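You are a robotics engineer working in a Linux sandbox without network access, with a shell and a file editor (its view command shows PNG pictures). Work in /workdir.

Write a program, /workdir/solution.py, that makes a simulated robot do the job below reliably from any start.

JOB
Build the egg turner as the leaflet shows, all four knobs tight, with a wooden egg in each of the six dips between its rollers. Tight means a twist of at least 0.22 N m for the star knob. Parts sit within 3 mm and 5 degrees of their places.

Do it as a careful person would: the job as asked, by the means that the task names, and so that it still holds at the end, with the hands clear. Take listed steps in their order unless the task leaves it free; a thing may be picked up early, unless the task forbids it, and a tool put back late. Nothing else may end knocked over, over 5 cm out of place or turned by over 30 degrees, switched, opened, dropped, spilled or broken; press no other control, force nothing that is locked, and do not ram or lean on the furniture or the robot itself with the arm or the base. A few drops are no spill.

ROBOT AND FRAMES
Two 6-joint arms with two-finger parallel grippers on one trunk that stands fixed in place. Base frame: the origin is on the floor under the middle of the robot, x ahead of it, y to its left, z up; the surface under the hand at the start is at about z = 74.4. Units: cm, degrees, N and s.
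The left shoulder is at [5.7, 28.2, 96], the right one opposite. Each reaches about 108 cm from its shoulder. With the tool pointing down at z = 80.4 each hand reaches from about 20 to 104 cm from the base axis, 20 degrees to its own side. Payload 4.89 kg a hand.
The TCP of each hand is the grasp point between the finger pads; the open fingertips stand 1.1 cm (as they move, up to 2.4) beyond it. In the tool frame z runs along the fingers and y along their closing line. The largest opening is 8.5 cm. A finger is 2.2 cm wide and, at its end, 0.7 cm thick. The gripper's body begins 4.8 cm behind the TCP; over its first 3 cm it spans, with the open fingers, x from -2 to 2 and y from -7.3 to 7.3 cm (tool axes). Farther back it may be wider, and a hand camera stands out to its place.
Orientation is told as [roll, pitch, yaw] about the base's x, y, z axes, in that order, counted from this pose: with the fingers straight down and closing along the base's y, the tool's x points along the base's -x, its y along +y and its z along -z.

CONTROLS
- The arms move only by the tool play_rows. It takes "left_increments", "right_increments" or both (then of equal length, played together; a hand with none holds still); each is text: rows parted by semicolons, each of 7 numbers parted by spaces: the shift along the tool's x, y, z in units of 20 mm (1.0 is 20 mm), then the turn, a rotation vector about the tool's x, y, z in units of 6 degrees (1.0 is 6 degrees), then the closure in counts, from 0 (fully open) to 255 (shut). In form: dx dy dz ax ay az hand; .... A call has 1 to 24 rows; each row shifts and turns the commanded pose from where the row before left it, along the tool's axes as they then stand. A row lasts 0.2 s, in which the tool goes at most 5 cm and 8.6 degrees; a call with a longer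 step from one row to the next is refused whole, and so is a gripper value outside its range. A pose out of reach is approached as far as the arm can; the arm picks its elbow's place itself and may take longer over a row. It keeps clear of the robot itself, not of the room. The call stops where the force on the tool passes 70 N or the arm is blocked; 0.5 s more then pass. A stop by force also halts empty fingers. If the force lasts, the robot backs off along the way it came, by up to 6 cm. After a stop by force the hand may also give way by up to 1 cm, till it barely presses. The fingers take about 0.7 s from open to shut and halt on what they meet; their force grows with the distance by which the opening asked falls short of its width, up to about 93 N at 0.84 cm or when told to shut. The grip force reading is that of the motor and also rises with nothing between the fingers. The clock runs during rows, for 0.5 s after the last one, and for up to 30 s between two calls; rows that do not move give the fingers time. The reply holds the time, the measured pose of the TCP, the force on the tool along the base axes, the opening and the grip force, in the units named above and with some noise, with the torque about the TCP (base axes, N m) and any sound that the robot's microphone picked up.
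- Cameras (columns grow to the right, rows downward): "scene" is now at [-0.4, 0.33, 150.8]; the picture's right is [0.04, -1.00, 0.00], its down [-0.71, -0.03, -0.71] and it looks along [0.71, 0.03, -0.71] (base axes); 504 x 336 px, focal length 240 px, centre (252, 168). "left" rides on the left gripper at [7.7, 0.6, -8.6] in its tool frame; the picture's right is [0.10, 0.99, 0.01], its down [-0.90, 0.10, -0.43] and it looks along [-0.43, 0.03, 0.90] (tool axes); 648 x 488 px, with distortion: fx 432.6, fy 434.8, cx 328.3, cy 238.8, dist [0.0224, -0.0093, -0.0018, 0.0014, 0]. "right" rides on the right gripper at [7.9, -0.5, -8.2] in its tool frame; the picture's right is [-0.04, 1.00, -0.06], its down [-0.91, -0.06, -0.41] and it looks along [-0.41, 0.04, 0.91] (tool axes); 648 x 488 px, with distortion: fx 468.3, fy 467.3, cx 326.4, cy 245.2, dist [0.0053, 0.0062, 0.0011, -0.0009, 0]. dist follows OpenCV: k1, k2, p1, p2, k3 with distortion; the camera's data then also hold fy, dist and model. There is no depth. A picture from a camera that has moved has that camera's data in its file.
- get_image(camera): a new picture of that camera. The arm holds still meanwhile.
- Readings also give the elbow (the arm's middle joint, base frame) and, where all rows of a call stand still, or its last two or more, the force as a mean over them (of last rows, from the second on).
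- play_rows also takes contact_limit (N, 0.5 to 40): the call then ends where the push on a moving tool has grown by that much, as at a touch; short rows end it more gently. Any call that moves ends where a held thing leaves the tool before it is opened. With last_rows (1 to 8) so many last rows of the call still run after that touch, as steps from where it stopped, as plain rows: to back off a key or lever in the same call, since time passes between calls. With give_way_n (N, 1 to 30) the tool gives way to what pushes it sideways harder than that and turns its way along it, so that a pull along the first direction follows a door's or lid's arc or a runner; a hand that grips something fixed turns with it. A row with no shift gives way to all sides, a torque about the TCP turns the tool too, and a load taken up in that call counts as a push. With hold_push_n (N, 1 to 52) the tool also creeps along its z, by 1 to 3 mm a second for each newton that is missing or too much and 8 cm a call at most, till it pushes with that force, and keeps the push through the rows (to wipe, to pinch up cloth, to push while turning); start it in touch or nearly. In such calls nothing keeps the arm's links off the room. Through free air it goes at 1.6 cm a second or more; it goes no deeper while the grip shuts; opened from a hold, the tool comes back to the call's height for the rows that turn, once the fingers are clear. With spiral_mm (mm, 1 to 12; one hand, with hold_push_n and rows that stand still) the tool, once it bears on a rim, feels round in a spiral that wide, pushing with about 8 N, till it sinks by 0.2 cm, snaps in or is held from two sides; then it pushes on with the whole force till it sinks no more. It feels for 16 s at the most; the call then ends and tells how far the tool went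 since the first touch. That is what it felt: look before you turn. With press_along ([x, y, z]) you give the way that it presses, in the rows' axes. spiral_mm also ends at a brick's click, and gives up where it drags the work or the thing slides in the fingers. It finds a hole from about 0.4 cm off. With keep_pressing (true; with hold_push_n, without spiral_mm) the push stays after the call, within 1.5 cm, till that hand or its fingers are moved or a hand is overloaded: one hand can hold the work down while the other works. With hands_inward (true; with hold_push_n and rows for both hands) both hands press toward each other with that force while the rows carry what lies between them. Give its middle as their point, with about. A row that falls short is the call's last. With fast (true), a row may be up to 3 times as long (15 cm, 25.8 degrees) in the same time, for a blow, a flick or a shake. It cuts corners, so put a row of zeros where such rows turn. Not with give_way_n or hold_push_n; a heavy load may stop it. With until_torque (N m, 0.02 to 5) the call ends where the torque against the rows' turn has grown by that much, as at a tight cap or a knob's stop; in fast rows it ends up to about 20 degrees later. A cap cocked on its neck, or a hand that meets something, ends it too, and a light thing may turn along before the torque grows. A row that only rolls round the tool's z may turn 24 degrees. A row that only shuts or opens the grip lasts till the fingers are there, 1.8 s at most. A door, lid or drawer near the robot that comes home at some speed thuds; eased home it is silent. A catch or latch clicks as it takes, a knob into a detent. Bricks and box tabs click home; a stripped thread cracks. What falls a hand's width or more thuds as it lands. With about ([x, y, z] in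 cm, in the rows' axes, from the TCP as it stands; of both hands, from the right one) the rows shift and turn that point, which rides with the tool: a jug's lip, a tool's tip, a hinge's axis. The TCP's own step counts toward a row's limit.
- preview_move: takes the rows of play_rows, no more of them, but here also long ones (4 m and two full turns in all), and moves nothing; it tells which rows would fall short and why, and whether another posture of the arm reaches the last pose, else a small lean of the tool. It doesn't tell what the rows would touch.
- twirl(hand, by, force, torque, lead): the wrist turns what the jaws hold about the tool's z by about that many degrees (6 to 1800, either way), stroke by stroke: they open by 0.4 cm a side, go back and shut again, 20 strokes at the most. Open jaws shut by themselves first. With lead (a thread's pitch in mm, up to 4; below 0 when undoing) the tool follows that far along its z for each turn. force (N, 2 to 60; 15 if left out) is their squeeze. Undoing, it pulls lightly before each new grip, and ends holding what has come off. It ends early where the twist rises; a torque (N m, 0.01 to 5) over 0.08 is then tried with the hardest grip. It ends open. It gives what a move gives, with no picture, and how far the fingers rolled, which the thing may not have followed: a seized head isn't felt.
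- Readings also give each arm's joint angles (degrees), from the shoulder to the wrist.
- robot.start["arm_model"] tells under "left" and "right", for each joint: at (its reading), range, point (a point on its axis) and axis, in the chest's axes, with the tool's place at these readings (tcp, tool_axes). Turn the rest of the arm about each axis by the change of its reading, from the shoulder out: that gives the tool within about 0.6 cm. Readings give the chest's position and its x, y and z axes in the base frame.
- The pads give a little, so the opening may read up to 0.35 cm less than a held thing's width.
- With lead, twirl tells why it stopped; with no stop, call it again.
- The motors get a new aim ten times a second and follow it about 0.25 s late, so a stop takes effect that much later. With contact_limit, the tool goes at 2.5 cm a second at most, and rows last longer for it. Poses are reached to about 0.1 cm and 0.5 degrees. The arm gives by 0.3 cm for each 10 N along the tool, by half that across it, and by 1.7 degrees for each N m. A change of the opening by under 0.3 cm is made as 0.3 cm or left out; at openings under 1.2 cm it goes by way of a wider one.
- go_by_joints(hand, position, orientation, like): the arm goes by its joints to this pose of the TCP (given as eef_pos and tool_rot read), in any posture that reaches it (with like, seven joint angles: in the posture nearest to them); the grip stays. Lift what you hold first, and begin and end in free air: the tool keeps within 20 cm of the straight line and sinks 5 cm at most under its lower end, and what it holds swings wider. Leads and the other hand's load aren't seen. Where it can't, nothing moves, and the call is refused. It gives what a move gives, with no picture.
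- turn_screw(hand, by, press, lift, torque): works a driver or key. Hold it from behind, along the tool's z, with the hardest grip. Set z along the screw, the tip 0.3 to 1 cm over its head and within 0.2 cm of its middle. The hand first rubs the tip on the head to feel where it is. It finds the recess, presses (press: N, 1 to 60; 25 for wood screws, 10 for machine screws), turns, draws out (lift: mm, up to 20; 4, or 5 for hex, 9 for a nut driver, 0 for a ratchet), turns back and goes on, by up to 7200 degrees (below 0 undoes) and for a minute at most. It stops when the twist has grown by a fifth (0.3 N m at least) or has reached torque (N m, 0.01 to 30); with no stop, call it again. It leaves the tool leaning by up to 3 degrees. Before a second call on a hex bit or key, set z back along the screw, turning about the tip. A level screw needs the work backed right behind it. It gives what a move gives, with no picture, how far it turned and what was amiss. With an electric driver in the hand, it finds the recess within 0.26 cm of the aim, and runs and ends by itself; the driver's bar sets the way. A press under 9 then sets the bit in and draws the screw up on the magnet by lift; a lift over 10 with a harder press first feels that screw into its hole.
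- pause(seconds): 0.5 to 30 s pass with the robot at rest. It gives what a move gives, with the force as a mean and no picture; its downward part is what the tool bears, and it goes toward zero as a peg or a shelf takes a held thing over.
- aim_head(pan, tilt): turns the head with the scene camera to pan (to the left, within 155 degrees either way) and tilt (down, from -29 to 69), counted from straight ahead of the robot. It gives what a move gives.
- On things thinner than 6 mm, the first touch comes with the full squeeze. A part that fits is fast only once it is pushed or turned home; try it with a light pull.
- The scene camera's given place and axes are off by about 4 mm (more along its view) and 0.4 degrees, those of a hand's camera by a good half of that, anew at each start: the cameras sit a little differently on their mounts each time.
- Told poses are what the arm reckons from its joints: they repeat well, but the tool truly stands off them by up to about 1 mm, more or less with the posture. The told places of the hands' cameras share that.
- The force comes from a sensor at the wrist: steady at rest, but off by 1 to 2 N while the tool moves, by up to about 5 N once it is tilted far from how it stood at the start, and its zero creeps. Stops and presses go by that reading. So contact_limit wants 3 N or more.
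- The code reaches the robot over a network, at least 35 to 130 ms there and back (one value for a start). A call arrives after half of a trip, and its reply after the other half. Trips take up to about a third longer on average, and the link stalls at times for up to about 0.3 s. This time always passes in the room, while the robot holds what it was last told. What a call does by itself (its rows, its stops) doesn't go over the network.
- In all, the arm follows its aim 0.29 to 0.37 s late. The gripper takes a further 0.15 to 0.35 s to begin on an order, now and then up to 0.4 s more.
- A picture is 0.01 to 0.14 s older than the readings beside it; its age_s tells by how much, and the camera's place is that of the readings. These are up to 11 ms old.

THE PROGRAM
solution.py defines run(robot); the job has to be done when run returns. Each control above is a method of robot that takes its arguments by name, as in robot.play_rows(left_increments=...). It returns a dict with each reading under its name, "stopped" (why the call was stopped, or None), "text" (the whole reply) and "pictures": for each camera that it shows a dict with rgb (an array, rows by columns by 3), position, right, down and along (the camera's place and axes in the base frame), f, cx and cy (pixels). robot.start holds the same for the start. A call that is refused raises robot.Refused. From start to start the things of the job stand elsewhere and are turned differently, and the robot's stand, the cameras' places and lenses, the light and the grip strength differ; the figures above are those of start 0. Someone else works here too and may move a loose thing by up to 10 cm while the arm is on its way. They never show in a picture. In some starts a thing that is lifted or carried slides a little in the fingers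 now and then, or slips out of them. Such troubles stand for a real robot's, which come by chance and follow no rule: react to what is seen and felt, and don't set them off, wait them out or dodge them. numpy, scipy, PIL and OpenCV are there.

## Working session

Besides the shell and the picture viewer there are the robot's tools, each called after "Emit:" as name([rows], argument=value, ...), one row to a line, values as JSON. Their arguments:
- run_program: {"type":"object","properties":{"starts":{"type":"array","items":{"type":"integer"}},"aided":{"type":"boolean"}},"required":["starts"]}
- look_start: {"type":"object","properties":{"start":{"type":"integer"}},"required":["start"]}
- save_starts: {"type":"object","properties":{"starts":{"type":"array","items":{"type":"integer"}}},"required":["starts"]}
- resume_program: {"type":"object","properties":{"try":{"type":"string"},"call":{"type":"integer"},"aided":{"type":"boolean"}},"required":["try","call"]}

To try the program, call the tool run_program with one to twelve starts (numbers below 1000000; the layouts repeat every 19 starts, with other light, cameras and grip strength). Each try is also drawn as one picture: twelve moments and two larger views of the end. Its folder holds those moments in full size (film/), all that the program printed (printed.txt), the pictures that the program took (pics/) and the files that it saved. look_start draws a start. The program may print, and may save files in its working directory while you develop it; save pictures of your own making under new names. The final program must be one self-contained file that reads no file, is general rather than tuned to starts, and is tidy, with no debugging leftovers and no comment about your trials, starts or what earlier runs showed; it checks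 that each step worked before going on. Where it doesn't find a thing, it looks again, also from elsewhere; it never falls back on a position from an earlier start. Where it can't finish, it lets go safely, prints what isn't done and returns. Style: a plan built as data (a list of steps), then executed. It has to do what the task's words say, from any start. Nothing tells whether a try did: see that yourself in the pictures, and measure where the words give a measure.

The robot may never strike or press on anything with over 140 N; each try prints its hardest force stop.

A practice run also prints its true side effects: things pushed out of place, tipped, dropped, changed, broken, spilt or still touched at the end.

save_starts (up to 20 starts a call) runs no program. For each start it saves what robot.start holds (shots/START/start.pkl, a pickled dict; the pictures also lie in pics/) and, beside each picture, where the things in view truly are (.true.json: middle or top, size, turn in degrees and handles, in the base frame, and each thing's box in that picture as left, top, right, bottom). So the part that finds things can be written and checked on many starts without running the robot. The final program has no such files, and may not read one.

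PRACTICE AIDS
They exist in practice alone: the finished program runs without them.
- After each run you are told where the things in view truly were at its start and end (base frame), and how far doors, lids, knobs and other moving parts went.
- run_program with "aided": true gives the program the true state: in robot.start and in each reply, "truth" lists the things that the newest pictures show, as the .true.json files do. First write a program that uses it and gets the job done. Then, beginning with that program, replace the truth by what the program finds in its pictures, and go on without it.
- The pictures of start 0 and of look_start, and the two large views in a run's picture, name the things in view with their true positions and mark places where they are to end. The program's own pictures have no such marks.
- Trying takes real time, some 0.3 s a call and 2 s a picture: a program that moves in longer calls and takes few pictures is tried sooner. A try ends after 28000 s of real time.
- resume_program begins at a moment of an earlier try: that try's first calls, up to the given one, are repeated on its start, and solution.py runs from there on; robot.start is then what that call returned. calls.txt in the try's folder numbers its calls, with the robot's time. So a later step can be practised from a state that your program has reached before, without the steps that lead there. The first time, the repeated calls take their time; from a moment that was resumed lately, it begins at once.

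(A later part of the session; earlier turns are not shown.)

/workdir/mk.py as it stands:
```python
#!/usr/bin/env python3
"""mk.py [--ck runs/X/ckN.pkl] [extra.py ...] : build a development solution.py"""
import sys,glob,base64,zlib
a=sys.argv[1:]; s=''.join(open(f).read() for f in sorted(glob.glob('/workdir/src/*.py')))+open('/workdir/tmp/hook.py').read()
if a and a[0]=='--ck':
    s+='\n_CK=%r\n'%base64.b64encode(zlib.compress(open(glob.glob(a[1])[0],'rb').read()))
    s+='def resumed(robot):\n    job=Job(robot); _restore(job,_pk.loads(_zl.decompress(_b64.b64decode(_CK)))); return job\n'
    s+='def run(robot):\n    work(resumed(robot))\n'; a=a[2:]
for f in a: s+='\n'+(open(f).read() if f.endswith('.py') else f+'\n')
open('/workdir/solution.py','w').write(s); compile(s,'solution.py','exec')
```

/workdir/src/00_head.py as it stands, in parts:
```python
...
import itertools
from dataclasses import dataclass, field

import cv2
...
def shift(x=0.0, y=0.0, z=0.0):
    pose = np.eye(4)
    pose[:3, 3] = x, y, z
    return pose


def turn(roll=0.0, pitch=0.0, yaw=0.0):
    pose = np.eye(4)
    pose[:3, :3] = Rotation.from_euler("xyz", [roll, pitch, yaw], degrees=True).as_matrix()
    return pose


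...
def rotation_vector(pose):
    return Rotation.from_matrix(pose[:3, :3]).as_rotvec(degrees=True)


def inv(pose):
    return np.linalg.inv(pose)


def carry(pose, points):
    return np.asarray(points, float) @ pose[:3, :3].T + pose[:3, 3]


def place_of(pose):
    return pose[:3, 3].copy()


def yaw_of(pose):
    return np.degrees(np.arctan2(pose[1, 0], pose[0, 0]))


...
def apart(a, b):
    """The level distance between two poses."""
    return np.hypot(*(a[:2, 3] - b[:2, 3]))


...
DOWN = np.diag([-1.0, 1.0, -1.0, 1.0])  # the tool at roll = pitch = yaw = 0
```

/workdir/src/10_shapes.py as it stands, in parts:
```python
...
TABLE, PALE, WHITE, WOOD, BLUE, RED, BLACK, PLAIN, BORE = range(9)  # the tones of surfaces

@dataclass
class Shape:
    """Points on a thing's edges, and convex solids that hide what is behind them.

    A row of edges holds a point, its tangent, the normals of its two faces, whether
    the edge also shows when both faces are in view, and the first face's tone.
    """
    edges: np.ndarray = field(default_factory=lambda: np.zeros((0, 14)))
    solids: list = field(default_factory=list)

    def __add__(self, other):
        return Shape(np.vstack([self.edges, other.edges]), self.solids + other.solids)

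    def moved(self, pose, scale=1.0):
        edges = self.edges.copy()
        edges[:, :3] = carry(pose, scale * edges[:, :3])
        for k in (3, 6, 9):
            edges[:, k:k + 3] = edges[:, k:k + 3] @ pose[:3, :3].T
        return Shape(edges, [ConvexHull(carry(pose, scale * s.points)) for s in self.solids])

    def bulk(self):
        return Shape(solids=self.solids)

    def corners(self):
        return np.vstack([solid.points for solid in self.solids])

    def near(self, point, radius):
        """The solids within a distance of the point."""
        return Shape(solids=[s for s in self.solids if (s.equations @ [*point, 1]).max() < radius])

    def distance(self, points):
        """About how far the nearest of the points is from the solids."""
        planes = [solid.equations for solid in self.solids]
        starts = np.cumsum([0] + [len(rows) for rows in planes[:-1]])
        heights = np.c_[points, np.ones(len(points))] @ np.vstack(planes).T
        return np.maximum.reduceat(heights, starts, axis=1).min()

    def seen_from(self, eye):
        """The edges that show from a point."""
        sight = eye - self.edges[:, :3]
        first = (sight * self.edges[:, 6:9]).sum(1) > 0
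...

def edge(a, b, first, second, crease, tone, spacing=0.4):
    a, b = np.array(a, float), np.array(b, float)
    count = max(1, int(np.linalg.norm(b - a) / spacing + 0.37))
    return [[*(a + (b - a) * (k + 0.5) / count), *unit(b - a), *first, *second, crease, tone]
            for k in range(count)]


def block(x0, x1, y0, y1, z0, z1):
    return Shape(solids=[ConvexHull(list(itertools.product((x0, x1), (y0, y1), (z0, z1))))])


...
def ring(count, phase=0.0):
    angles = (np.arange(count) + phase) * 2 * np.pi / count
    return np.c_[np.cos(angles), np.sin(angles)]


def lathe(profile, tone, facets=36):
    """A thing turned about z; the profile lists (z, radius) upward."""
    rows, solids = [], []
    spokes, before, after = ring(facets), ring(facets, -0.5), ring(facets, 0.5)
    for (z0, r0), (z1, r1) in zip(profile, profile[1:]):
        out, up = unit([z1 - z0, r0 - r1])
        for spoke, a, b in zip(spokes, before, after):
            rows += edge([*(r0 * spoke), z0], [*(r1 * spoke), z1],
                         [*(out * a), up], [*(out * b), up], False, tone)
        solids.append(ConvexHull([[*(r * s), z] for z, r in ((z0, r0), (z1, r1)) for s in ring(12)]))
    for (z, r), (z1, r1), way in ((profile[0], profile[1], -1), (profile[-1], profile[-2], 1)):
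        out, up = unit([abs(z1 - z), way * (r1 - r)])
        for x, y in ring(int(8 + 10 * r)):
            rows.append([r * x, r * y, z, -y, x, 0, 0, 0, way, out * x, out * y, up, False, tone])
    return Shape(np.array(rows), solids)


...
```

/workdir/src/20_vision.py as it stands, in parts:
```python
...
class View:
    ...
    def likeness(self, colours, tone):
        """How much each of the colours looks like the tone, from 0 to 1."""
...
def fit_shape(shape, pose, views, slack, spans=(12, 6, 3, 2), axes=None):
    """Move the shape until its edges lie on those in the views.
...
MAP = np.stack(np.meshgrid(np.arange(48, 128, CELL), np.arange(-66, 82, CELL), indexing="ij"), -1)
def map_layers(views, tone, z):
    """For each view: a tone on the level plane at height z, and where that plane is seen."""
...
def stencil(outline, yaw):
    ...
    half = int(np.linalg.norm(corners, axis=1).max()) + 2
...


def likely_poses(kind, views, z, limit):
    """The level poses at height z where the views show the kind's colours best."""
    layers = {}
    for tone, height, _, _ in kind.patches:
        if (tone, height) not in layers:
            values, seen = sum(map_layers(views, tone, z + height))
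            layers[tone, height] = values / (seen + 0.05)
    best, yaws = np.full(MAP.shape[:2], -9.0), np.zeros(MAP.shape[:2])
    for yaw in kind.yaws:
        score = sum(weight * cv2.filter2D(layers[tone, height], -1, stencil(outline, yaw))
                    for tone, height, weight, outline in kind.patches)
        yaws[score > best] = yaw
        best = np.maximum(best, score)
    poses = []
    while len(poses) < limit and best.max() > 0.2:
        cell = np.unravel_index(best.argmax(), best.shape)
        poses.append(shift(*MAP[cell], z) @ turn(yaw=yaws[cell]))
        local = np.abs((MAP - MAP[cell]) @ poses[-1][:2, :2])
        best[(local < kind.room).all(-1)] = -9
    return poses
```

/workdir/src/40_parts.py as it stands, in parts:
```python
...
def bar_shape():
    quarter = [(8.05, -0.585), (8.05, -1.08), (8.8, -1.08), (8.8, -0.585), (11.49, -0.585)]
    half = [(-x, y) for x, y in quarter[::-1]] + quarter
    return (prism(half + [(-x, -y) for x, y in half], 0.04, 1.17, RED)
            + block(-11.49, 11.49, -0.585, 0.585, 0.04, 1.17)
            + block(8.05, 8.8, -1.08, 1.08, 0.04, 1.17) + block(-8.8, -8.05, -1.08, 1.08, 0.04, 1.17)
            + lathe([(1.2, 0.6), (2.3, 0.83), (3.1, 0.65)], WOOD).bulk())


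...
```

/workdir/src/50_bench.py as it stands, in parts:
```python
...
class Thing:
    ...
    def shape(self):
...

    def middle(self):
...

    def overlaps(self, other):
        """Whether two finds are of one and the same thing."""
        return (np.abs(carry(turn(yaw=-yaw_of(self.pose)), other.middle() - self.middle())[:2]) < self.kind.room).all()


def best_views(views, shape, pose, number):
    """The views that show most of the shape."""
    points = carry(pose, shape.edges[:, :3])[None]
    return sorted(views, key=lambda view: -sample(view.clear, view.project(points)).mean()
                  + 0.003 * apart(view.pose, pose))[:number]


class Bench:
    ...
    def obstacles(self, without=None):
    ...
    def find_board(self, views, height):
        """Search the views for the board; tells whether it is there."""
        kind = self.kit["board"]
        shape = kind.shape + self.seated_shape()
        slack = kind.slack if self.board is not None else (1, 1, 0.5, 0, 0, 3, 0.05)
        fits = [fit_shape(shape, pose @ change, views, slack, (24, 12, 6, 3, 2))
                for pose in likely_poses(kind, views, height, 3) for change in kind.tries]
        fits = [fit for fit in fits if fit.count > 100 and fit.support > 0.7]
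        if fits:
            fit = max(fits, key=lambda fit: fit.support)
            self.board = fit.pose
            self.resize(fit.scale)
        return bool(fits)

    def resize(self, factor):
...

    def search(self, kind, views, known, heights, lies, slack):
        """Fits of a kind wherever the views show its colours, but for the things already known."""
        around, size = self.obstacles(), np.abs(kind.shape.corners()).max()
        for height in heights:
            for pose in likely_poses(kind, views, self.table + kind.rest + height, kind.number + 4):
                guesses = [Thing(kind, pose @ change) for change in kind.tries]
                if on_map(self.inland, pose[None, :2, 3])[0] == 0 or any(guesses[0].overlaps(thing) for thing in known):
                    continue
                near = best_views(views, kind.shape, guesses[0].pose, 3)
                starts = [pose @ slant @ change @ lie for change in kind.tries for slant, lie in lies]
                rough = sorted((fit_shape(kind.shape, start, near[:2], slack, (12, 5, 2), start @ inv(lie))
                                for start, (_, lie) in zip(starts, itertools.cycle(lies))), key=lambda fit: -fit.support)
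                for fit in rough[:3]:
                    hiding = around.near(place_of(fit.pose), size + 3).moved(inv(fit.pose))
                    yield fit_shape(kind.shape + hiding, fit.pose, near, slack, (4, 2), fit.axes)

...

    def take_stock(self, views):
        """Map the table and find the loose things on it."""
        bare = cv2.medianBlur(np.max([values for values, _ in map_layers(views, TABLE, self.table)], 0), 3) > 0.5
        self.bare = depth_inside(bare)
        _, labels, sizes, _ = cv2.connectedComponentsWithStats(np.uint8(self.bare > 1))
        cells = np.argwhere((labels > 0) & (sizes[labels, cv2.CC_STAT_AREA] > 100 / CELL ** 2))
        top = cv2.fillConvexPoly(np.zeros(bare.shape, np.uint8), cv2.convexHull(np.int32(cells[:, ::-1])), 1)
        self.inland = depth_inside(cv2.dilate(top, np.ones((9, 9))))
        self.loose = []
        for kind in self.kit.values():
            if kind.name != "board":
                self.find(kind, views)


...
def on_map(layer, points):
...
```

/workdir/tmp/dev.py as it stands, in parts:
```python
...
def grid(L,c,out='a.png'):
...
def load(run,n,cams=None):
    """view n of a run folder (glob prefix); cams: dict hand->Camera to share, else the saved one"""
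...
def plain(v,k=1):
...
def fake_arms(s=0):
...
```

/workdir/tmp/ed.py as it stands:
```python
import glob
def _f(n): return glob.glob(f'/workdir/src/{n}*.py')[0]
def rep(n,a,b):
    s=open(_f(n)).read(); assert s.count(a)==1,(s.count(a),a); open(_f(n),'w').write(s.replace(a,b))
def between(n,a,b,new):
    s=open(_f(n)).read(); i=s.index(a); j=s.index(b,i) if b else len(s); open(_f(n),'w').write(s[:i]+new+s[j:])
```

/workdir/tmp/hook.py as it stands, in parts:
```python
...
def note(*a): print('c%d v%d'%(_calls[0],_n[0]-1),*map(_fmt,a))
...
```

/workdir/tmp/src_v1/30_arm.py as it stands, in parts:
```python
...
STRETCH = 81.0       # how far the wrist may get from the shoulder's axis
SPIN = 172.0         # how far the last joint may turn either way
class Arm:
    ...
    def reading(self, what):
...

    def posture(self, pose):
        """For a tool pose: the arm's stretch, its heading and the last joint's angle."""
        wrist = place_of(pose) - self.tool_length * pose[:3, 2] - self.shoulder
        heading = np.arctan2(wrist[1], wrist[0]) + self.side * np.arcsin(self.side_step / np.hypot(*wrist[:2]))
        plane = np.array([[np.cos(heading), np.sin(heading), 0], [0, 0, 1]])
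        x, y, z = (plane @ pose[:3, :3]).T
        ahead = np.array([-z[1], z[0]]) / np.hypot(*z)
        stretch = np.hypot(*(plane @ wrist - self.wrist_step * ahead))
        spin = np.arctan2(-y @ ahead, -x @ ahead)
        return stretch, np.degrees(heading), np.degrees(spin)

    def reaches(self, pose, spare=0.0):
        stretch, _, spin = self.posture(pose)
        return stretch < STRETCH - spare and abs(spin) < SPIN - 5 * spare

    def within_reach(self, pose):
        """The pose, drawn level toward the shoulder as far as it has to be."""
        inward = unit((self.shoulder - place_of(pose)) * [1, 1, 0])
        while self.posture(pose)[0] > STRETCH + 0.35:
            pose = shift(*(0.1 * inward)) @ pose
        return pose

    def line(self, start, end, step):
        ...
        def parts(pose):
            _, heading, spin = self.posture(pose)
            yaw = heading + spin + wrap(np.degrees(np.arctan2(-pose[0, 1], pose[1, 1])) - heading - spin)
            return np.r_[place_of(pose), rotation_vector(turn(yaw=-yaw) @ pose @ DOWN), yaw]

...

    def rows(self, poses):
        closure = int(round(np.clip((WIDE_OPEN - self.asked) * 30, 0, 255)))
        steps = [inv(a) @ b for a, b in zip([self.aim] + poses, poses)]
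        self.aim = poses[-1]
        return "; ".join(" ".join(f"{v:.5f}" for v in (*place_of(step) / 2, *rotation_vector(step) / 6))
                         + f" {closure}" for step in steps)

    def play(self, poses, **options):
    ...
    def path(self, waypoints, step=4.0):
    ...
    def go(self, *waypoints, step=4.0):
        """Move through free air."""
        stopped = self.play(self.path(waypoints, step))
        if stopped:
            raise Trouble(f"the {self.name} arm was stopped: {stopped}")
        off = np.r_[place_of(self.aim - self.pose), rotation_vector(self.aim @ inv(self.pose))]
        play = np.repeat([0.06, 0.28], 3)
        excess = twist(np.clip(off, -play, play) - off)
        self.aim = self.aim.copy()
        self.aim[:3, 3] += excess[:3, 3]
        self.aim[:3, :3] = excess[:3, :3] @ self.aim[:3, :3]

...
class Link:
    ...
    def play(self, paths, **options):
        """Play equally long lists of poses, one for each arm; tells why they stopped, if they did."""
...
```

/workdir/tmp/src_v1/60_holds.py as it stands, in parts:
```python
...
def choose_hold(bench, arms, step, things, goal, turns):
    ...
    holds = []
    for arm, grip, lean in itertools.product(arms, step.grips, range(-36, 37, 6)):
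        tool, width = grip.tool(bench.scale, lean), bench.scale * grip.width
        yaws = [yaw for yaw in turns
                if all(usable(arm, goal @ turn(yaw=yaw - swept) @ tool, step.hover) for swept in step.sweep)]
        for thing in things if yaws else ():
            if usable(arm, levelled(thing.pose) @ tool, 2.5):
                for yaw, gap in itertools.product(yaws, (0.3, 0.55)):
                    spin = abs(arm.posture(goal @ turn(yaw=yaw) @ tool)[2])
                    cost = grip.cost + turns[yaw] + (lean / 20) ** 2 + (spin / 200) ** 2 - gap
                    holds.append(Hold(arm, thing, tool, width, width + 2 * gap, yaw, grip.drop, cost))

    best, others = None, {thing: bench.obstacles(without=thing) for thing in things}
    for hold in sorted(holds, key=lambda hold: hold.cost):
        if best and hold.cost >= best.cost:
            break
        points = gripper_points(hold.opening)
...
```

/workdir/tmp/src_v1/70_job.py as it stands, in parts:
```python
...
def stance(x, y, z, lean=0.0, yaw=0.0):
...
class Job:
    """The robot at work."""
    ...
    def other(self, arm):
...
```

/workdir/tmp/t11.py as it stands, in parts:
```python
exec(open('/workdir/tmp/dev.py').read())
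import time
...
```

View /workdir/tmp/a.png

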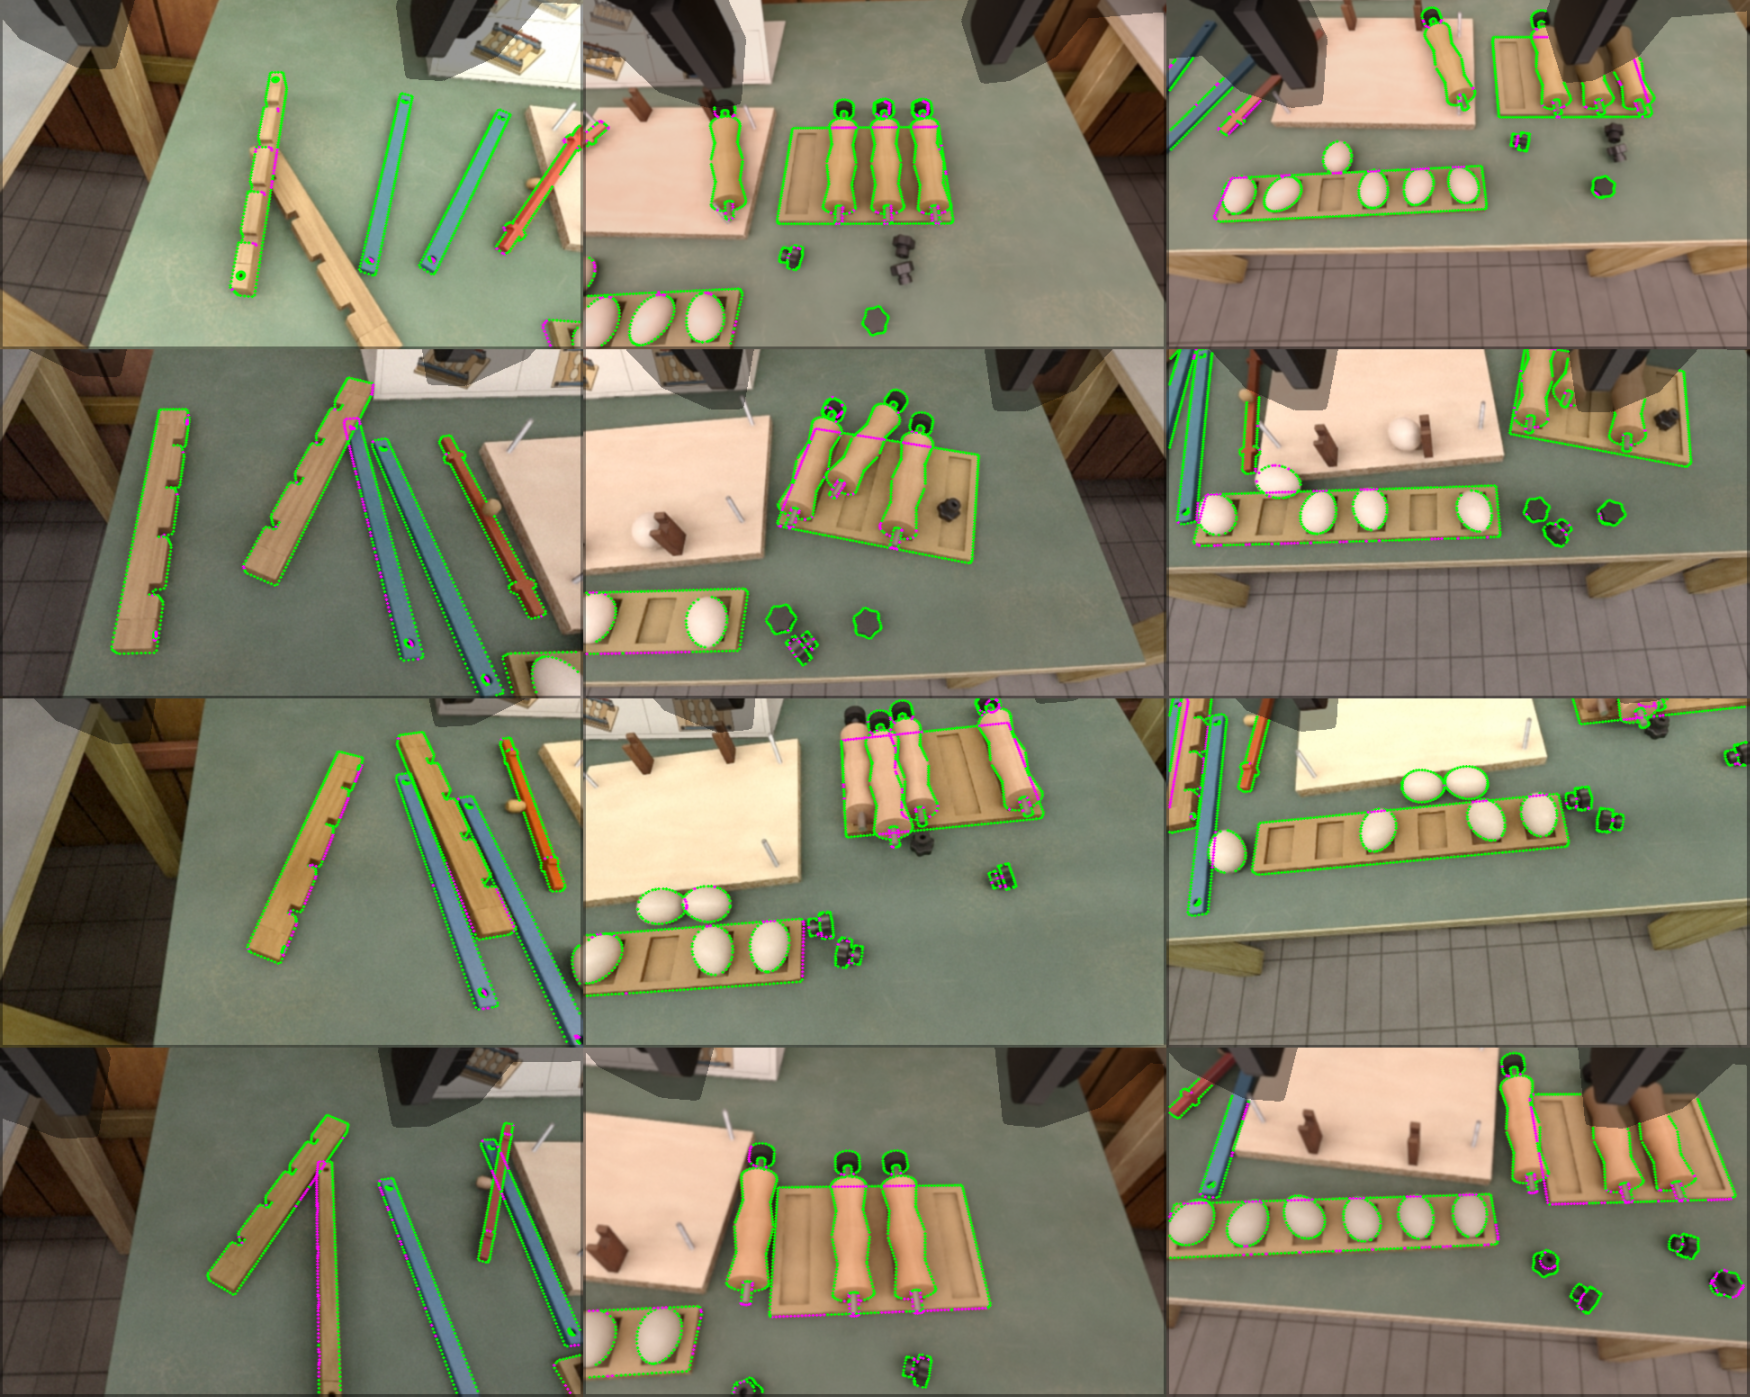

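```bash
cd /workdir && python3 - <<'E'
exec(open('tmp/ed.py').read())
between(10,"@dataclass\nclass Shape","def edge(",'''@dataclass
class Solid:
    """A convex body: its corners, and the planes that bound it."""
    points: np.ndarray
    planes: np.ndarray
    black: bool

    def moved(self, pose, scale):
        return Solid(carry(pose, scale * self.points), self.planes * [1, 1, 1, scale] @ inv(pose), self.black)


def hull(points, black=False):
    points = np.array(points, float)
    return Solid(points, np.unique(ConvexHull(points).equations.round(6), axis=0), black)


@dataclass
class Shape:
    """Points on a thing's edges, and the solids that hide what is behind them.

    A row of edges holds a point, its tangent, the normals of its two faces, whether
    the edge also shows when both faces are in view, and the first face's tone.
    """
    edges: np.ndarray = field(default_factory=lambda: np.zeros((0, 14)))
    solids: list = field(default_factory=list)

    def __add__(self, other):
        return Shape(np.vstack([self.edges, other.edges]), self.solids + other.solids)

    def moved(self, pose, scale=1.0):
        edges = self.edges.copy()
        edges[:, :3] = carry(pose, scale * edges[:, :3])
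        for k in (3, 6, 9):
            edges[:, k:k + 3] = edges[:, k:k + 3] @ pose[:3, :3].T
        return Shape(edges, [solid.moved(pose, scale) for solid in self.solids])

    def bulk(self):
        return Shape(solids=self.solids)

    def corners(self):
        return np.vstack([solid.points for solid in self.solids])

    def near(self, point, radius):
        """The solids within a distance of the point."""
        return Shape(solids=[solid for solid in self.solids if (solid.planes @ [*point, 1]).max() < radius])

    @cached_property
    def planes(self):
        rows = [solid.planes for solid in self.solids]
        return np.vstack(rows), np.cumsum([0] + [len(planes) for planes in rows[:-1]])

    def distance(self, points):
        """About how far the nearest of the points is from the solids."""
        planes, starts = self.planes
        return np.maximum.reduceat(planes @ np.c_[points, np.ones(len(points))].T, starts).min()

    def seen_from(self, eye):
        """The edges that show from a point. Black edges do not show against a black solid."""
        sight = eye - self.edges[:, :3]
        first = (sight * self.edges[:, 6:9]).sum(1) > 0
        second = (sight * self.edges[:, 9:12]).sum(1) > 0
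        edges = self.edges[(first != second) | (first & (self.edges[:, 12] > 0))]
        for solid in self.solids:
            normals, offsets = solid.planes[:, :3], solid.planes[:, 3] + 0.04
            start, end = edges[:, :3] @ normals.T + offsets, normals @ eye + offsets
            cut = start / (start - end + 1e-12)
            behind = -0.2 * solid.black * (edges[:, 13] == BLACK)
            enters = np.where(start > end, cut, -1).max(1).clip(behind)
            leaves = np.where(start < end, cut, 1).min(1).clip(None, 1)
            edges = edges[enters >= leaves]
        return edges


''')
rep(10,"ConvexHull(list(itertools.product((x0, x1), (y0, y1), (z0, z1))))","hull(list(itertools.product((x0, x1), (y0, y1), (z0, z1))))")
rep(10,"ConvexHull([[*(r * s), z] for z, r in ((z0, r0), (z1, r1)) for s in ring(12)])","hull([[*(r * s), z] for z, r in ((z0, r0), (z1, r1)) for s in ring(12)], tone == BLACK)")
rep('00',"from dataclasses import dataclass, field\n","from dataclasses import dataclass, field, replace\nfrom functools import cached_property\n")
rep(40,"lathe([(1.2, 0.6), (2.3, 0.83), (3.1, 0.65)], WOOD).bulk())","lathe([(1.2, 0.6), (1.8, 0.8), (2.5, 0.82), (3.1, 0.62)], PLAIN))")
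between(20,"def likely_poses",None,'''def likely_poses(kind, views, z):
    """The level poses at height z where the views show the kind's colours, the best first."""
    layers = {}
    for tone, height, _, _ in kind.patches:
        if (tone, height) not in layers:
            values, seen = sum(map_layers(views, tone, z + height))
            layers[tone, height] = values / (seen + 0.05)
    best, yaws = np.full(MAP.shape[:2], -9.0), np.zeros(MAP.shape[:2])
    for yaw in kind.yaws:
        score = sum(weight * cv2.filter2D(layers[tone, height], -1, stencil(outline, yaw))
                    for tone, height, weight, outline in kind.patches)
        yaws[score > best] = yaw
        best = np.maximum(best, score)
    while best.max() > 0.2:
        cell = np.unravel_index(best.argmax(), best.shape)
        pose = shift(*MAP[cell], z) @ turn(yaw=yaws[cell])
        best[(np.abs((MAP - MAP[cell]) @ pose[:2, :2]) < kind.room).all(-1)] = -9
        yield pose
''')
rep(50,"for pose in likely_poses(kind, views, height, 3) for","for pose in itertools.islice(likely_poses(kind, views, height), 3) for")
between(50,"    def overlaps","def best_views",'''    def overlaps(self, other):
        """Whether two finds are of one and the same thing."""
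        return all((np.abs(carry(turn(yaw=-yaw_of(pose)), other.middle() - self.middle())[:2]) < self.kind.room).all()
                   for pose in (self.pose, other.pose))


''')
rep(50,"+ 0.003 * apart(view.pose, pose))","+ 0.005 * np.linalg.norm(place_of(view.pose - pose)))")
between(50,"    def search(self","    def take_stock",'''    def search(self, kind, views, known, height, pitches, slack):
        """Fit a kind, lying on any face, wherever the views show its colours and nothing is known yet."""
        around, size = self.obstacles(), np.abs(kind.shape.corners()).max()
        places = (pose for pose in likely_poses(kind, views, self.table + kind.rest + height)
                  if on_map(self.inland, pose[None, :2, 3])[0] > 0
                  and not any(Thing(kind, pose @ kind.tries[0]).overlaps(thing) for thing in known)
                  and (size > 5 or around.distance([Thing(kind, pose).middle()]) > 0.6))
        for pose in itertools.islice(places, kind.number - len(known) + 2):
            near = best_views(views, kind.shape, pose @ kind.tries[0], 3)
            starts = [pose @ turn(pitch=pitch) @ change for change in kind.tries for pitch in pitches]
            for lie in [turn(), *kind.falls]:
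                fit = max((fit_shape(kind.shape, start @ lie, near[:2], slack, (12, 5, 2), start) for start in starts),
                          key=lambda fit: fit.support)
                if fit.support > 0.45:
                    hiding = around.near(place_of(fit.pose), size + 3).moved(inv(fit.pose))
                    fit = fit_shape(kind.shape + hiding, fit.pose, near, slack, (4, 2), fit.axes)
                    yield fit.support * fit.count / (fit.count + 8) - 0.02 * (lie[2, 2] < 1), Thing(kind, fit.pose)

    def find(self, kind, views):
        """Enter the loose things of a kind: first those that lie on the table, then any that lean on others."""
        def surest(least):
            things = list(seated)
            for score, thing in sorted(finds, key=lambda pair: -pair[0]):
                if score > least and len(things) < kind.number and not any(map(thing.overlaps, things)):
                    things.append(thing)
                    thing.score = score
            return things

        self.loose = [thing for thing in self.loose if thing.kind is not kind]
        seated = [Thing(kind, self.board @ thing.pose) for thing in self.seated.values() if thing.kind is kind]
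        if len(seated) == kind.number:
            return
        finds = list(self.search(kind, views, seated, 0, [0], kind.slack))
        free = np.maximum(kind.slack, (1, 1, 1, 0 if kind.rolls else 5, 5, 5))
        for height in (0, 2, 4):
            if len(surest(0.8)) < kind.number and (kind.falls or kind.rolls):
                finds += [(score - 0.06, thing)
                          for score, thing in self.search(kind, views, surest(0.8), height, [-7, 0, 7], free)]
        self.scored = finds
        self.loose += surest(0.6)[len(seated):]

''')
E
export OMP_NUM_THREADS=1; (python3 tmp/t11.py 1:1 3:1 2:1 > tmp/o1 2>&1 &  python3 tmp/t11.py 5:1 7:1 11:1 > tmp/o2 2>&1; wait); cat tmp/o1 tmp/o2 | grep -v -E "tray|rack" 
```

```text
1:1
   roller 4s  0.92 0.92 0.92 0.90(86,-8 z3.7 t0)
   egg 1s  0.94 0.93 0.92 0.91 0.90(72,9 z1.8 t17) 0.90
   rail 22s MISSING 0.83(86,54 z3.4 t11)
   bar 5s  0.88(87,20 z1.7 t144)
   strip 2s  0.94 0.84
   knob 12s  0.94 0.90(72,-17 z1.2 t90) 0.86(72,-31 z1.2 t90) 0.79/0.79(93,-37 z2.6 t80)
3:1
   roller 18s MISSING 0.89 0.88 0.85(93,-25 z3.2 t3)
   egg 3s MISSING 0.94 0.94 0.94 0.93 0.85(70,19 z3.3 t3)
   rail 9s  0.89(91,48 z1.8 t95) 0.86/0.71(84,67 z1.0 t90)
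   bar 2s  0.96
   strip 11s  0.84 0.73(84,41 z0.6 t0)
   knob 10s  0.94 0.91 0.84(64,-18 z1.4 t90) 0.72/0.67(82,-37 z2.3 t167)
2:1
   roller 18s MISSING 0.94 0.93 0.92
   egg 1s  0.95(68,-18 z2.2 t8) 0.95(68,-5 z2.7 t10) 0.94 0.93(68,1 z2.8 t10) 0.92 0.91
   rail 3s  0.95/0.84 0.87(78,50 z1.0 t90)
   bar 2s  0.96
   strip 9s  0.93 0.78
   knob 13s  0.87 0.80(70,-32 z1.4 t90) 0.73/0.72(102,-36 z3.0 t87) 0.73/0.72(99,-15 z3.1 t101)
5:1
   roller 21s MISSING 0.92 0.83 0.82(90,-26 z4.3 t3)
   egg 1s  0.94(68,24 z2.1 t8) 0.93(75,-5 z2.0 t9) 0.93 0.93 0.93 0.91(75,0 z1.9 t10)
   rail 18s  0.81/0.66(87,34 z1.0 t90) 0.75/0.71(85,51 z0.9 t88)
   bar 2s  0.90/0.84(89,24 z1.0 t100)
   strip 2s  0.87 0.83
   knob 5s  0.84(69,-21 z1.3 t90) 0.82(82,-30 z1.2 t180) 0.80/0.65(76,-38 z1.3 t72) 0.80(72,-18 z1.3 t90)
7:1
   roller 18s MISSING 0.90 0.88 0.85
   egg 1s  0.94(66,9 z2.6 t12) 0.94 0.94(65,20 z2.5 t10) 0.93 0.90 0.88
   rail 20s  0.88(89,49 z0.9 t90) 0.74/0.70(78,46 z1.7 t180)
   bar 4s  0.86/0.78(89,23 z1.5 t98)
   strip 9s  0.87 0.77/0.65
   knob 5s  0.89(63,-38 z1.1 t180) 0.89(64,-18 z1.1 t180) 0.87(67,-34 z1.3 t90) 0.82/0.69(60,-22 z1.2 t69)
11:1
   roller 18s MISSING 0.95 0.92 0.91
   egg 3s MISSING 0.94 0.94 0.93 0.92
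   rail 3s  0.89(78,42 z0.9 t90) 0.86/0.72(86,25 z0.9 t90)
   bar 2s  0.92
   strip 11s  0.82 0.78/0.72(88,34 z0.8 t16)
   knob 11s  0.91(71,-24 z1.1 t180) 0.89 0.87(65,-26 z1.3 t90) 0.80/0.78(96,-36 z2.8 t85)
```

```bash
cd /workdir && python3 - <<'E'
exec(open('tmp/ed.py').read())
between(50,"        around, size = self.obstacles()","            near = best_views",'''        def possible(pose):
            thing = Thing(kind, pose)
            middle = thing.middle()[None]
            return on_map(self.inland, middle) > 0 and around.distance(middle) > 0.2 and not any(map(thing.overlaps, known))

        around, size = self.obstacles(), np.abs(kind.shape.corners()).max()
        places = (pose for pose in likely_poses(kind, views, self.table + kind.rest + height)
                  if possible(pose @ kind.tries[0]))
        for pose in itertools.islice(places, kind.number - len(known) + 3):
''')
rep(50,"if fit.support > 0.45:","if fit.support > 0.45 and possible(fit.pose):")
exec(open('tmp/dev.py').read())
def tone(v,t): return cv2.resize((np.dstack([v.likeness(v.rgb,x) for x in t])*255).astype('u1')[::-1,::-1],None,fx=.8,fy=.8)
V=[load('022_start1',44),load('022_start11',48),load('022_start11',52)]
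grid([plain(v,.8) for v in V]+[tone(v,(WHITE,TABLE,WOOD)) for v in V],3)
E
```

```text
(no output)
```

View /workdir/tmp/a.png

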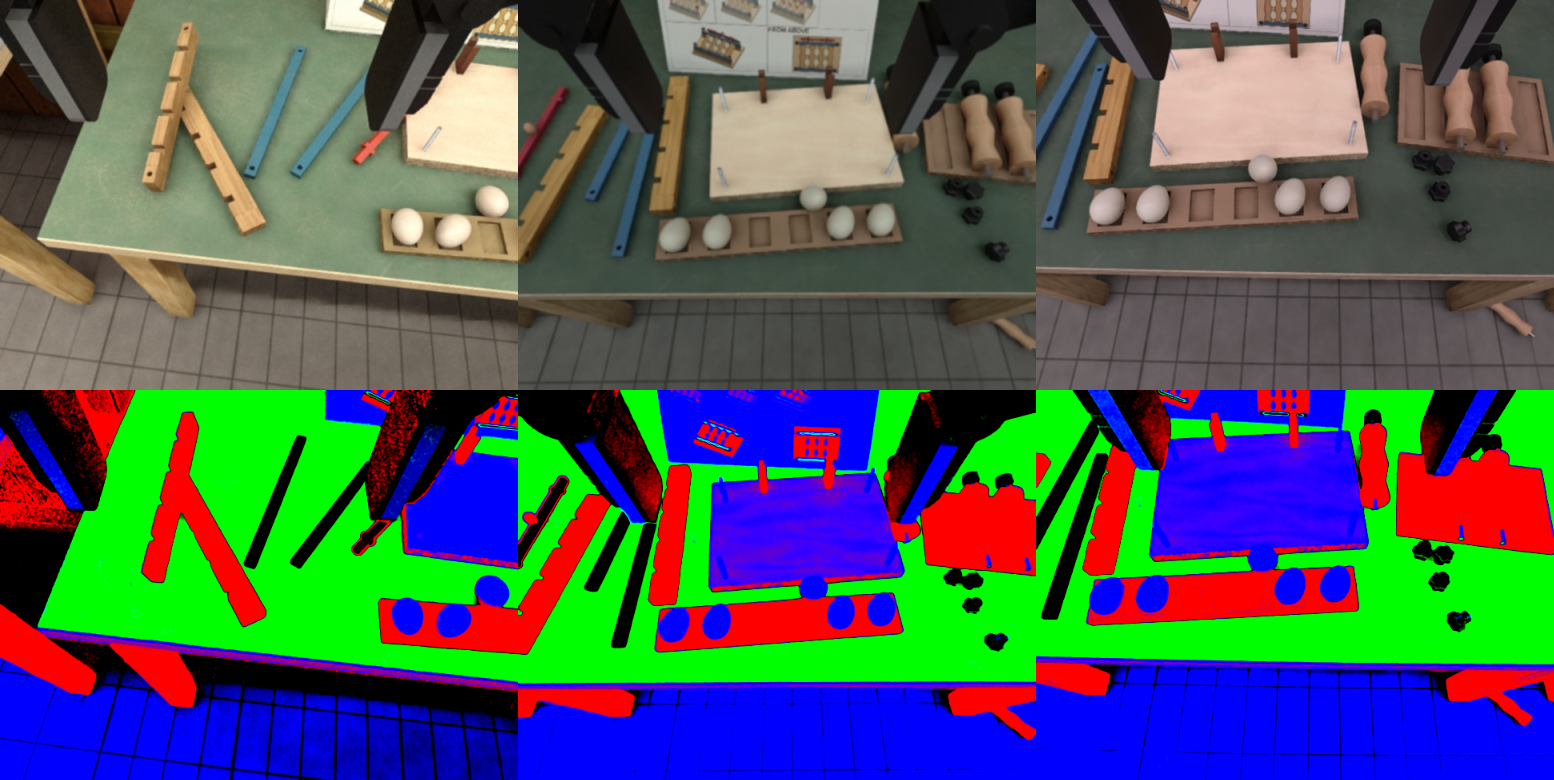

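```bash
cd /workdir && python3 - <<'E'
exec(open('tmp/dev.py').read())
for n in (26,45):
  T=pickle.load(open(f'runs/022_start11/truth{n}.pkl','rb')); print([(t['centre'],t['tilt']) for t in T if 'egg' in t['name']])
grid([plain(load('022_start11',n),.5) for n in (45,46,47,49,50,51)],3)
E
grep -E "egg" runs/022_start11/printed.txt | cut -c1-100
```

```text
[([67.0, 20.7, 75.7], 4), ([67.4, 14.7, 75.7], 4), ([67.9, 8.7, 75.7], 4), ([72.7, 0.5, 76.0], 65), ([68.8, -3.4, 75.7], 3), ([69.3, -9.4, 75.7], 3)]
[([67.0, 20.7, 75.7], 4), ([67.4, 14.7, 75.7], 4), ([72.8, 0.5, 76.0], 65), ([68.8, -3.4, 75.7], 3), ([69.3, -9.4, 75.7], 3)]
c92 v24 follow egg 1.00 41 <0.08 -0.08 0.00 | 0.00 -0.03 -0.40>
c94 v25 follow egg 0.99 39 <0.01 0.01 -0.00 | 0.00 -0.17 -0.33>
c172 v43 follow egg 1.00 41 <-0.07 0.11 0.03 | 0.00 -0.09 -0.21>
c174 v44 follow egg 1.00 34 <-0.07 -0.01 0.04 | 0.00 -0.13 -0.04>
```

View /workdir/tmp/a.png

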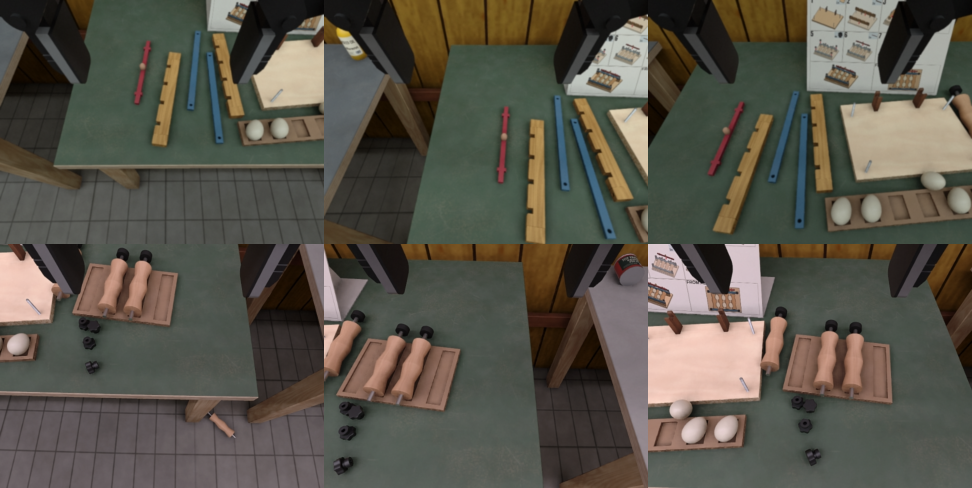

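```bash
cd /workdir && grep -h " draw " runs/021*/printed.txt; python3 - <<'E'
exec(open('tmp/dev.py').read())
L,R=fake_arms(0); m=L.link.robot.start['arm_model']
for k in ('left','right'): print(m[k]['range'], m[k]['at'])
print(np.array(m['left']['point']),np.array(m['left']['axis'])); print(L.side_step,L.wrist_step,L.tool_length,L.shoulder)
E
python3 - <<'E'
exec(open('/workdir/tmp/ed.py').read())
between(30,"    def posture(self","    def within_reach",'''    def posture(self, pose):
        """For a tool pose: the arm's stretch, and its heading and the wrist's pitch, cant and spin."""
        wrist = place_of(pose) - self.tool_length * pose[:3, 2] - self.shoulder
        heading = np.arctan2(wrist[1], wrist[0]) + self.side * np.arcsin(self.side_step / np.hypot(*wrist[:2]))
        plane = np.array([[np.cos(heading), np.sin(heading), 0], [0, 0, 1]])
        x, y, z = (plane @ pose[:3, :3]).T
        ahead = np.array([-z[1], z[0]]) / np.hypot(*z)
        stretch = np.hypot(*(plane @ wrist - self.wrist_step * ahead))
        cant = np.arctan2(pose[:2, 2] @ [-np.sin(heading), np.cos(heading)], np.hypot(*z))
        return stretch, np.degrees([heading, np.arctan2(z[0], -z[1]), cant, np.arctan2(-y @ ahead, -x @ ahead)])

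    def reaches(self, pose):
        stretch, (_, pitch, cant, spin) = self.posture(pose)
        return stretch < STRETCH and -80 < pitch < 115 and abs(cant) < 66 and abs(spin) < SPIN

''')
rep(30,"            _, heading, spin = self.posture(pose)\n","            heading, _, _, spin = self.posture(pose)[1]\n")
rep(30,"    def rows(self, poses):",'''    def swing(self, end):
        """Move to a pose that may be tilted far, turning the wrist's joints evenly."""
        first, last = (np.r_[place_of(pose), self.posture(pose)[1]] for pose in (self.aim, end))
        count = int(max(np.linalg.norm((last - first)[:3]) / 3, np.abs(last - first)[3:].sum() / 8)) + 1
        self.follow([shift(x, y, z) @ turn(cant, -pitch, heading) @ turn(yaw=spin) @ DOWN
                     for x, y, z, heading, pitch, cant, spin in np.linspace(first, last, count + 1)[1:]])

    def rows(self, poses):''')
rep(30,'''        """Move through free air."""
        stopped = self.play(self.path(waypoints, step))
''','''        self.follow(self.path(waypoints, step))

    def follow(self, poses):
        """Move through free air, and bring the count of the commanded pose in line with the readings."""
        stopped = self.play(poses)
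''')
rep(60,"abs(arm.posture(goal @ turn(yaw=yaw) @ tool)[2])","abs(arm.posture(goal @ turn(yaw=yaw) @ tool)[1][3])")
E
cd /workdir; cat > tmp/x3.py <<'E'
def run(robot):
    job=Job(robot); L,R=job.arms
    R.go(stance(49,-41,104,46,46))
    def pose(arm,p,pitch,cant,spin):
        h=0
        for _ in range(6):
            P=shift(*p)@turn(cant,-pitch,h)@turn(yaw=spin)@DOWN; h=arm.posture(P)[1][0]
        return P
    for pitch,cant,spin in [(0,-45,0),(0,-64,0),(0,-64,90),(0,-64,165),(0,-64,-90),(-40,-64,-90),(-78,-60,-90),(-78,-60,0),(-78,-60,90),(-78,-30,0),(-78,0,0),(50,-64,0),(110,-60,0),(110,-60,90),(110,-60,-90),(110,0,0),(0,50,0),(0,50,90),(0,0,0)]:
        P=pose(L,(64,0,110),pitch,cant,spin); t=job.link.reply['clock']
        try: L.swing(P)
        except Trouble as e: print(e)
        note((pitch,cant,spin),np.linalg.norm(place_of(P-L.pose)),np.linalg.norm(rotation_vector(P@inv(L.pose))),[int(a) for a in L.reading('joint angles')],job.link.reply['clock']-t)
E
./mk.py tmp/x3.py
```

```text
c54 v18 draw 4.20 False [3.40 -0.30 -1.30]
c86 v28 draw 4.20 False [1.80 -0.70 0.00]
c55 v18 draw 3.10 False [4.30 0.00 -2.20]
c107 v38 draw 1.60 False [2.70 0.10 -1.20]
c56 v18 draw 2.60 False [1.60 0.50 -0.60]
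[[-170.0, 170.0], [-95.0, 112.0], [0.0, 0.0], [2.0, 164.0], [-66.0, 273.0], [-170.0, 170.0], [-175.0, 175.0]] [1.39, 22.98, 0.0, 81.91, 104.95, 90.0, 1.38]
[[-170.0, 170.0], [-95.0, 112.0], [0.0, 0.0], [2.0, 164.0], [-66.0, 273.0], [-170.0, 170.0], [-175.0, 175.0]] [3.2, 8.79, 0.0, 89.67, 98.45, 90.0, 3.18]
[[ 6.   42.    0.  ]
 [ 5.67 28.2   0.  ]
 [ 5.67 28.2   0.  ]
 [22.57 40.9  39.13]
 [60.45 39.98 29.05]
 [60.14 27.28 29.05]
 [70.15 27.04 19.06]] [[ 0.     0.    -1.   ]
 [ 0.024  1.     0.   ]
 [ 0.     0.     0.   ]
 [ 0.024  1.     0.   ]
 [-0.024 -1.     0.   ]
 [ 1.    -0.024  0.001]
 [-0.001  0.     1.   ]]
13.405396 10.002815000000005 24.200044000000002 [ 5.97 42.01 96.01]
```

Emit:
resume_program(try="022_start1", call=1)

```text
start 1: the program ran to its end; ended at 73 s after 22 calls; force stops 0; side effects: none; picture: runs/023_start1/film.png
truly, at the start (base frame, cm): turner base board middle [87.7, 3.0, 77.5], turned -97.0 degrees; notched rail middle [85.4, 61.1, 75.7], turned 9.0 degrees; blue keeper strip middle [88.9, 38.1, 74.5], turned -17.0 degrees; notched rail middle [80.5, 51.0, 75.7], turned 20.0 degrees; blue keeper strip middle [85.4, 32.0, 74.5], turned -21.0 degrees; red push bar middle [82.1, 25.6, 75.5], turned -16.0 degrees; beech roller middle [85.5, -18.2, 76.6], turned -96.0 degrees; beech roller middle [84.9, -24.2, 76.6], turned -96.0 degrees; beech roller middle [84.2, -30.2, 76.6], turned -96.0 degrees; beech roller middle [83.6, -36.2, 76.6], turned -96.0 degrees; white wooden egg middle [67.6, 21.5, 76.4], turned 87.0 degrees; white wooden egg middle [67.2, 15.7, 76.4], turned 63.0 degrees; white wooden egg middle [66.9, 9.8, 76.4], turned 87.0 degrees; white wooden egg middle [66.6, 3.9, 76.4],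 turned -93.0 degrees; white wooden egg middle [66.2, -1.9, 76.4], turned 67.0 degrees; white wooden egg middle [65.9, -7.8, 76.4], turned -70.0 degrees
truly, at the end (base frame, cm): turner base board middle [87.7, 3.0, 77.5], turned -97.0 degrees; notched rail middle [85.4, 61.1, 75.7], turned 9.0 degrees; blue keeper strip middle [88.9, 38.1, 74.5], turned -17.0 degrees; notched rail middle [80.5, 51.0, 75.7], turned 20.0 degrees; blue keeper strip middle [85.4, 32.0, 74.5], turned -21.0 degrees; red push bar middle [82.1, 25.6, 75.5], turned -16.0 degrees; beech roller middle [85.5, -18.2, 76.6], turned -96.0 degrees; beech roller middle [84.9, -24.2, 76.6], turned -96.0 degrees; beech roller middle [84.2, -30.2, 76.6], turned -96.0 degrees; beech roller middle [83.6, -36.2, 76.6], turned -96.0 degrees; white wooden egg middle [67.6, 21.5, 76.4], turned 87.0 degrees; white wooden egg middle [67.2, 15.7, 76.4], turned 63.0 degrees; white wooden egg middle [66.9, 9.8, 76.4], turned 87.0 degrees; white wooden egg middle [66.6, 3.9, 76.4], turned -93.0 degrees; white wooden egg middle [66.2, -1.9, 76.4], turned 67.0 degrees; white wooden egg middle [65.9, -7.8, 76.4], turned -70.0 degrees
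c2 v-1 [0 -45 0] 0.15 0.65 [10 22 0 78 101 45 0] 4.50
c3 v-1 [0 -64 0] 0.07 0.45 [6 22 0 89 111 25 0] 1.20
c4 v-1 [0 -64 90] 0.06 0.17 [6 22 0 90 112 25 90] 3.10
c5 v-1 [0 -64 165] 0.09 0.22 [6 22 0 89 111 26 164] 2.70
c7 v-1 [0 -64 -90] 0.06 0.58 [6 22 0 90 111 25 -90] 7.80
c8 v-1 [-40 -64 -90] 0.05 0.41 [6 32 0 68 61 26 -89] 1.90
c9 v-1 [-78 -60 -90] 0.16 0.44 [7 51 0 38 12 30 -90] 1.90
c10 v-1 [-78 -60 0] 0.11 0.31 [7 51 0 38 12 30 0] 3.10
c11 v-1 [-78 -60 90] 0.07 0.29 [7 51 0 37 11 30 89] 3.00
c12 v-1 [-78 -30 0] 0.18 65.89 [9 69 0 1 -6 40 60] 2.10
c13 v-1 [-78 0 0] 0.28 88.31 [9 68 0 3 -5 40 59] 0.80
c15 v-1 [50 -64 0] 0.11 0.38 [6 24 0 105 180 26 0] 6.60
c16 v-1 [110 -60 0] 0.13 0.37 [7 44 0 96 249 30 0] 2.50
c17 v-1 [110 -60 90] 0.11 0.28 [7 44 0 96 250 30 89] 3.10
c18 v-1 [110 -60 -90] 0.10 0.61 [7 43 0 96 249 30 -91] 5.20
c19 v-1 [110 0 0] 0.07 0.43 [24 45 0 102 258 89 0] 4.90
c20 v-1 [0 50 0] 0.15 0.24 [40 32 0 67 99 140 0] 5.30
c21 v-1 [0 50 90] 0.05 0.12 [40 32 0 66 99 140 90] 3.10
c22 v-1 [0 0 0] 0.04 0.34 [25 29 0 58 88 90 0] 4.70
```

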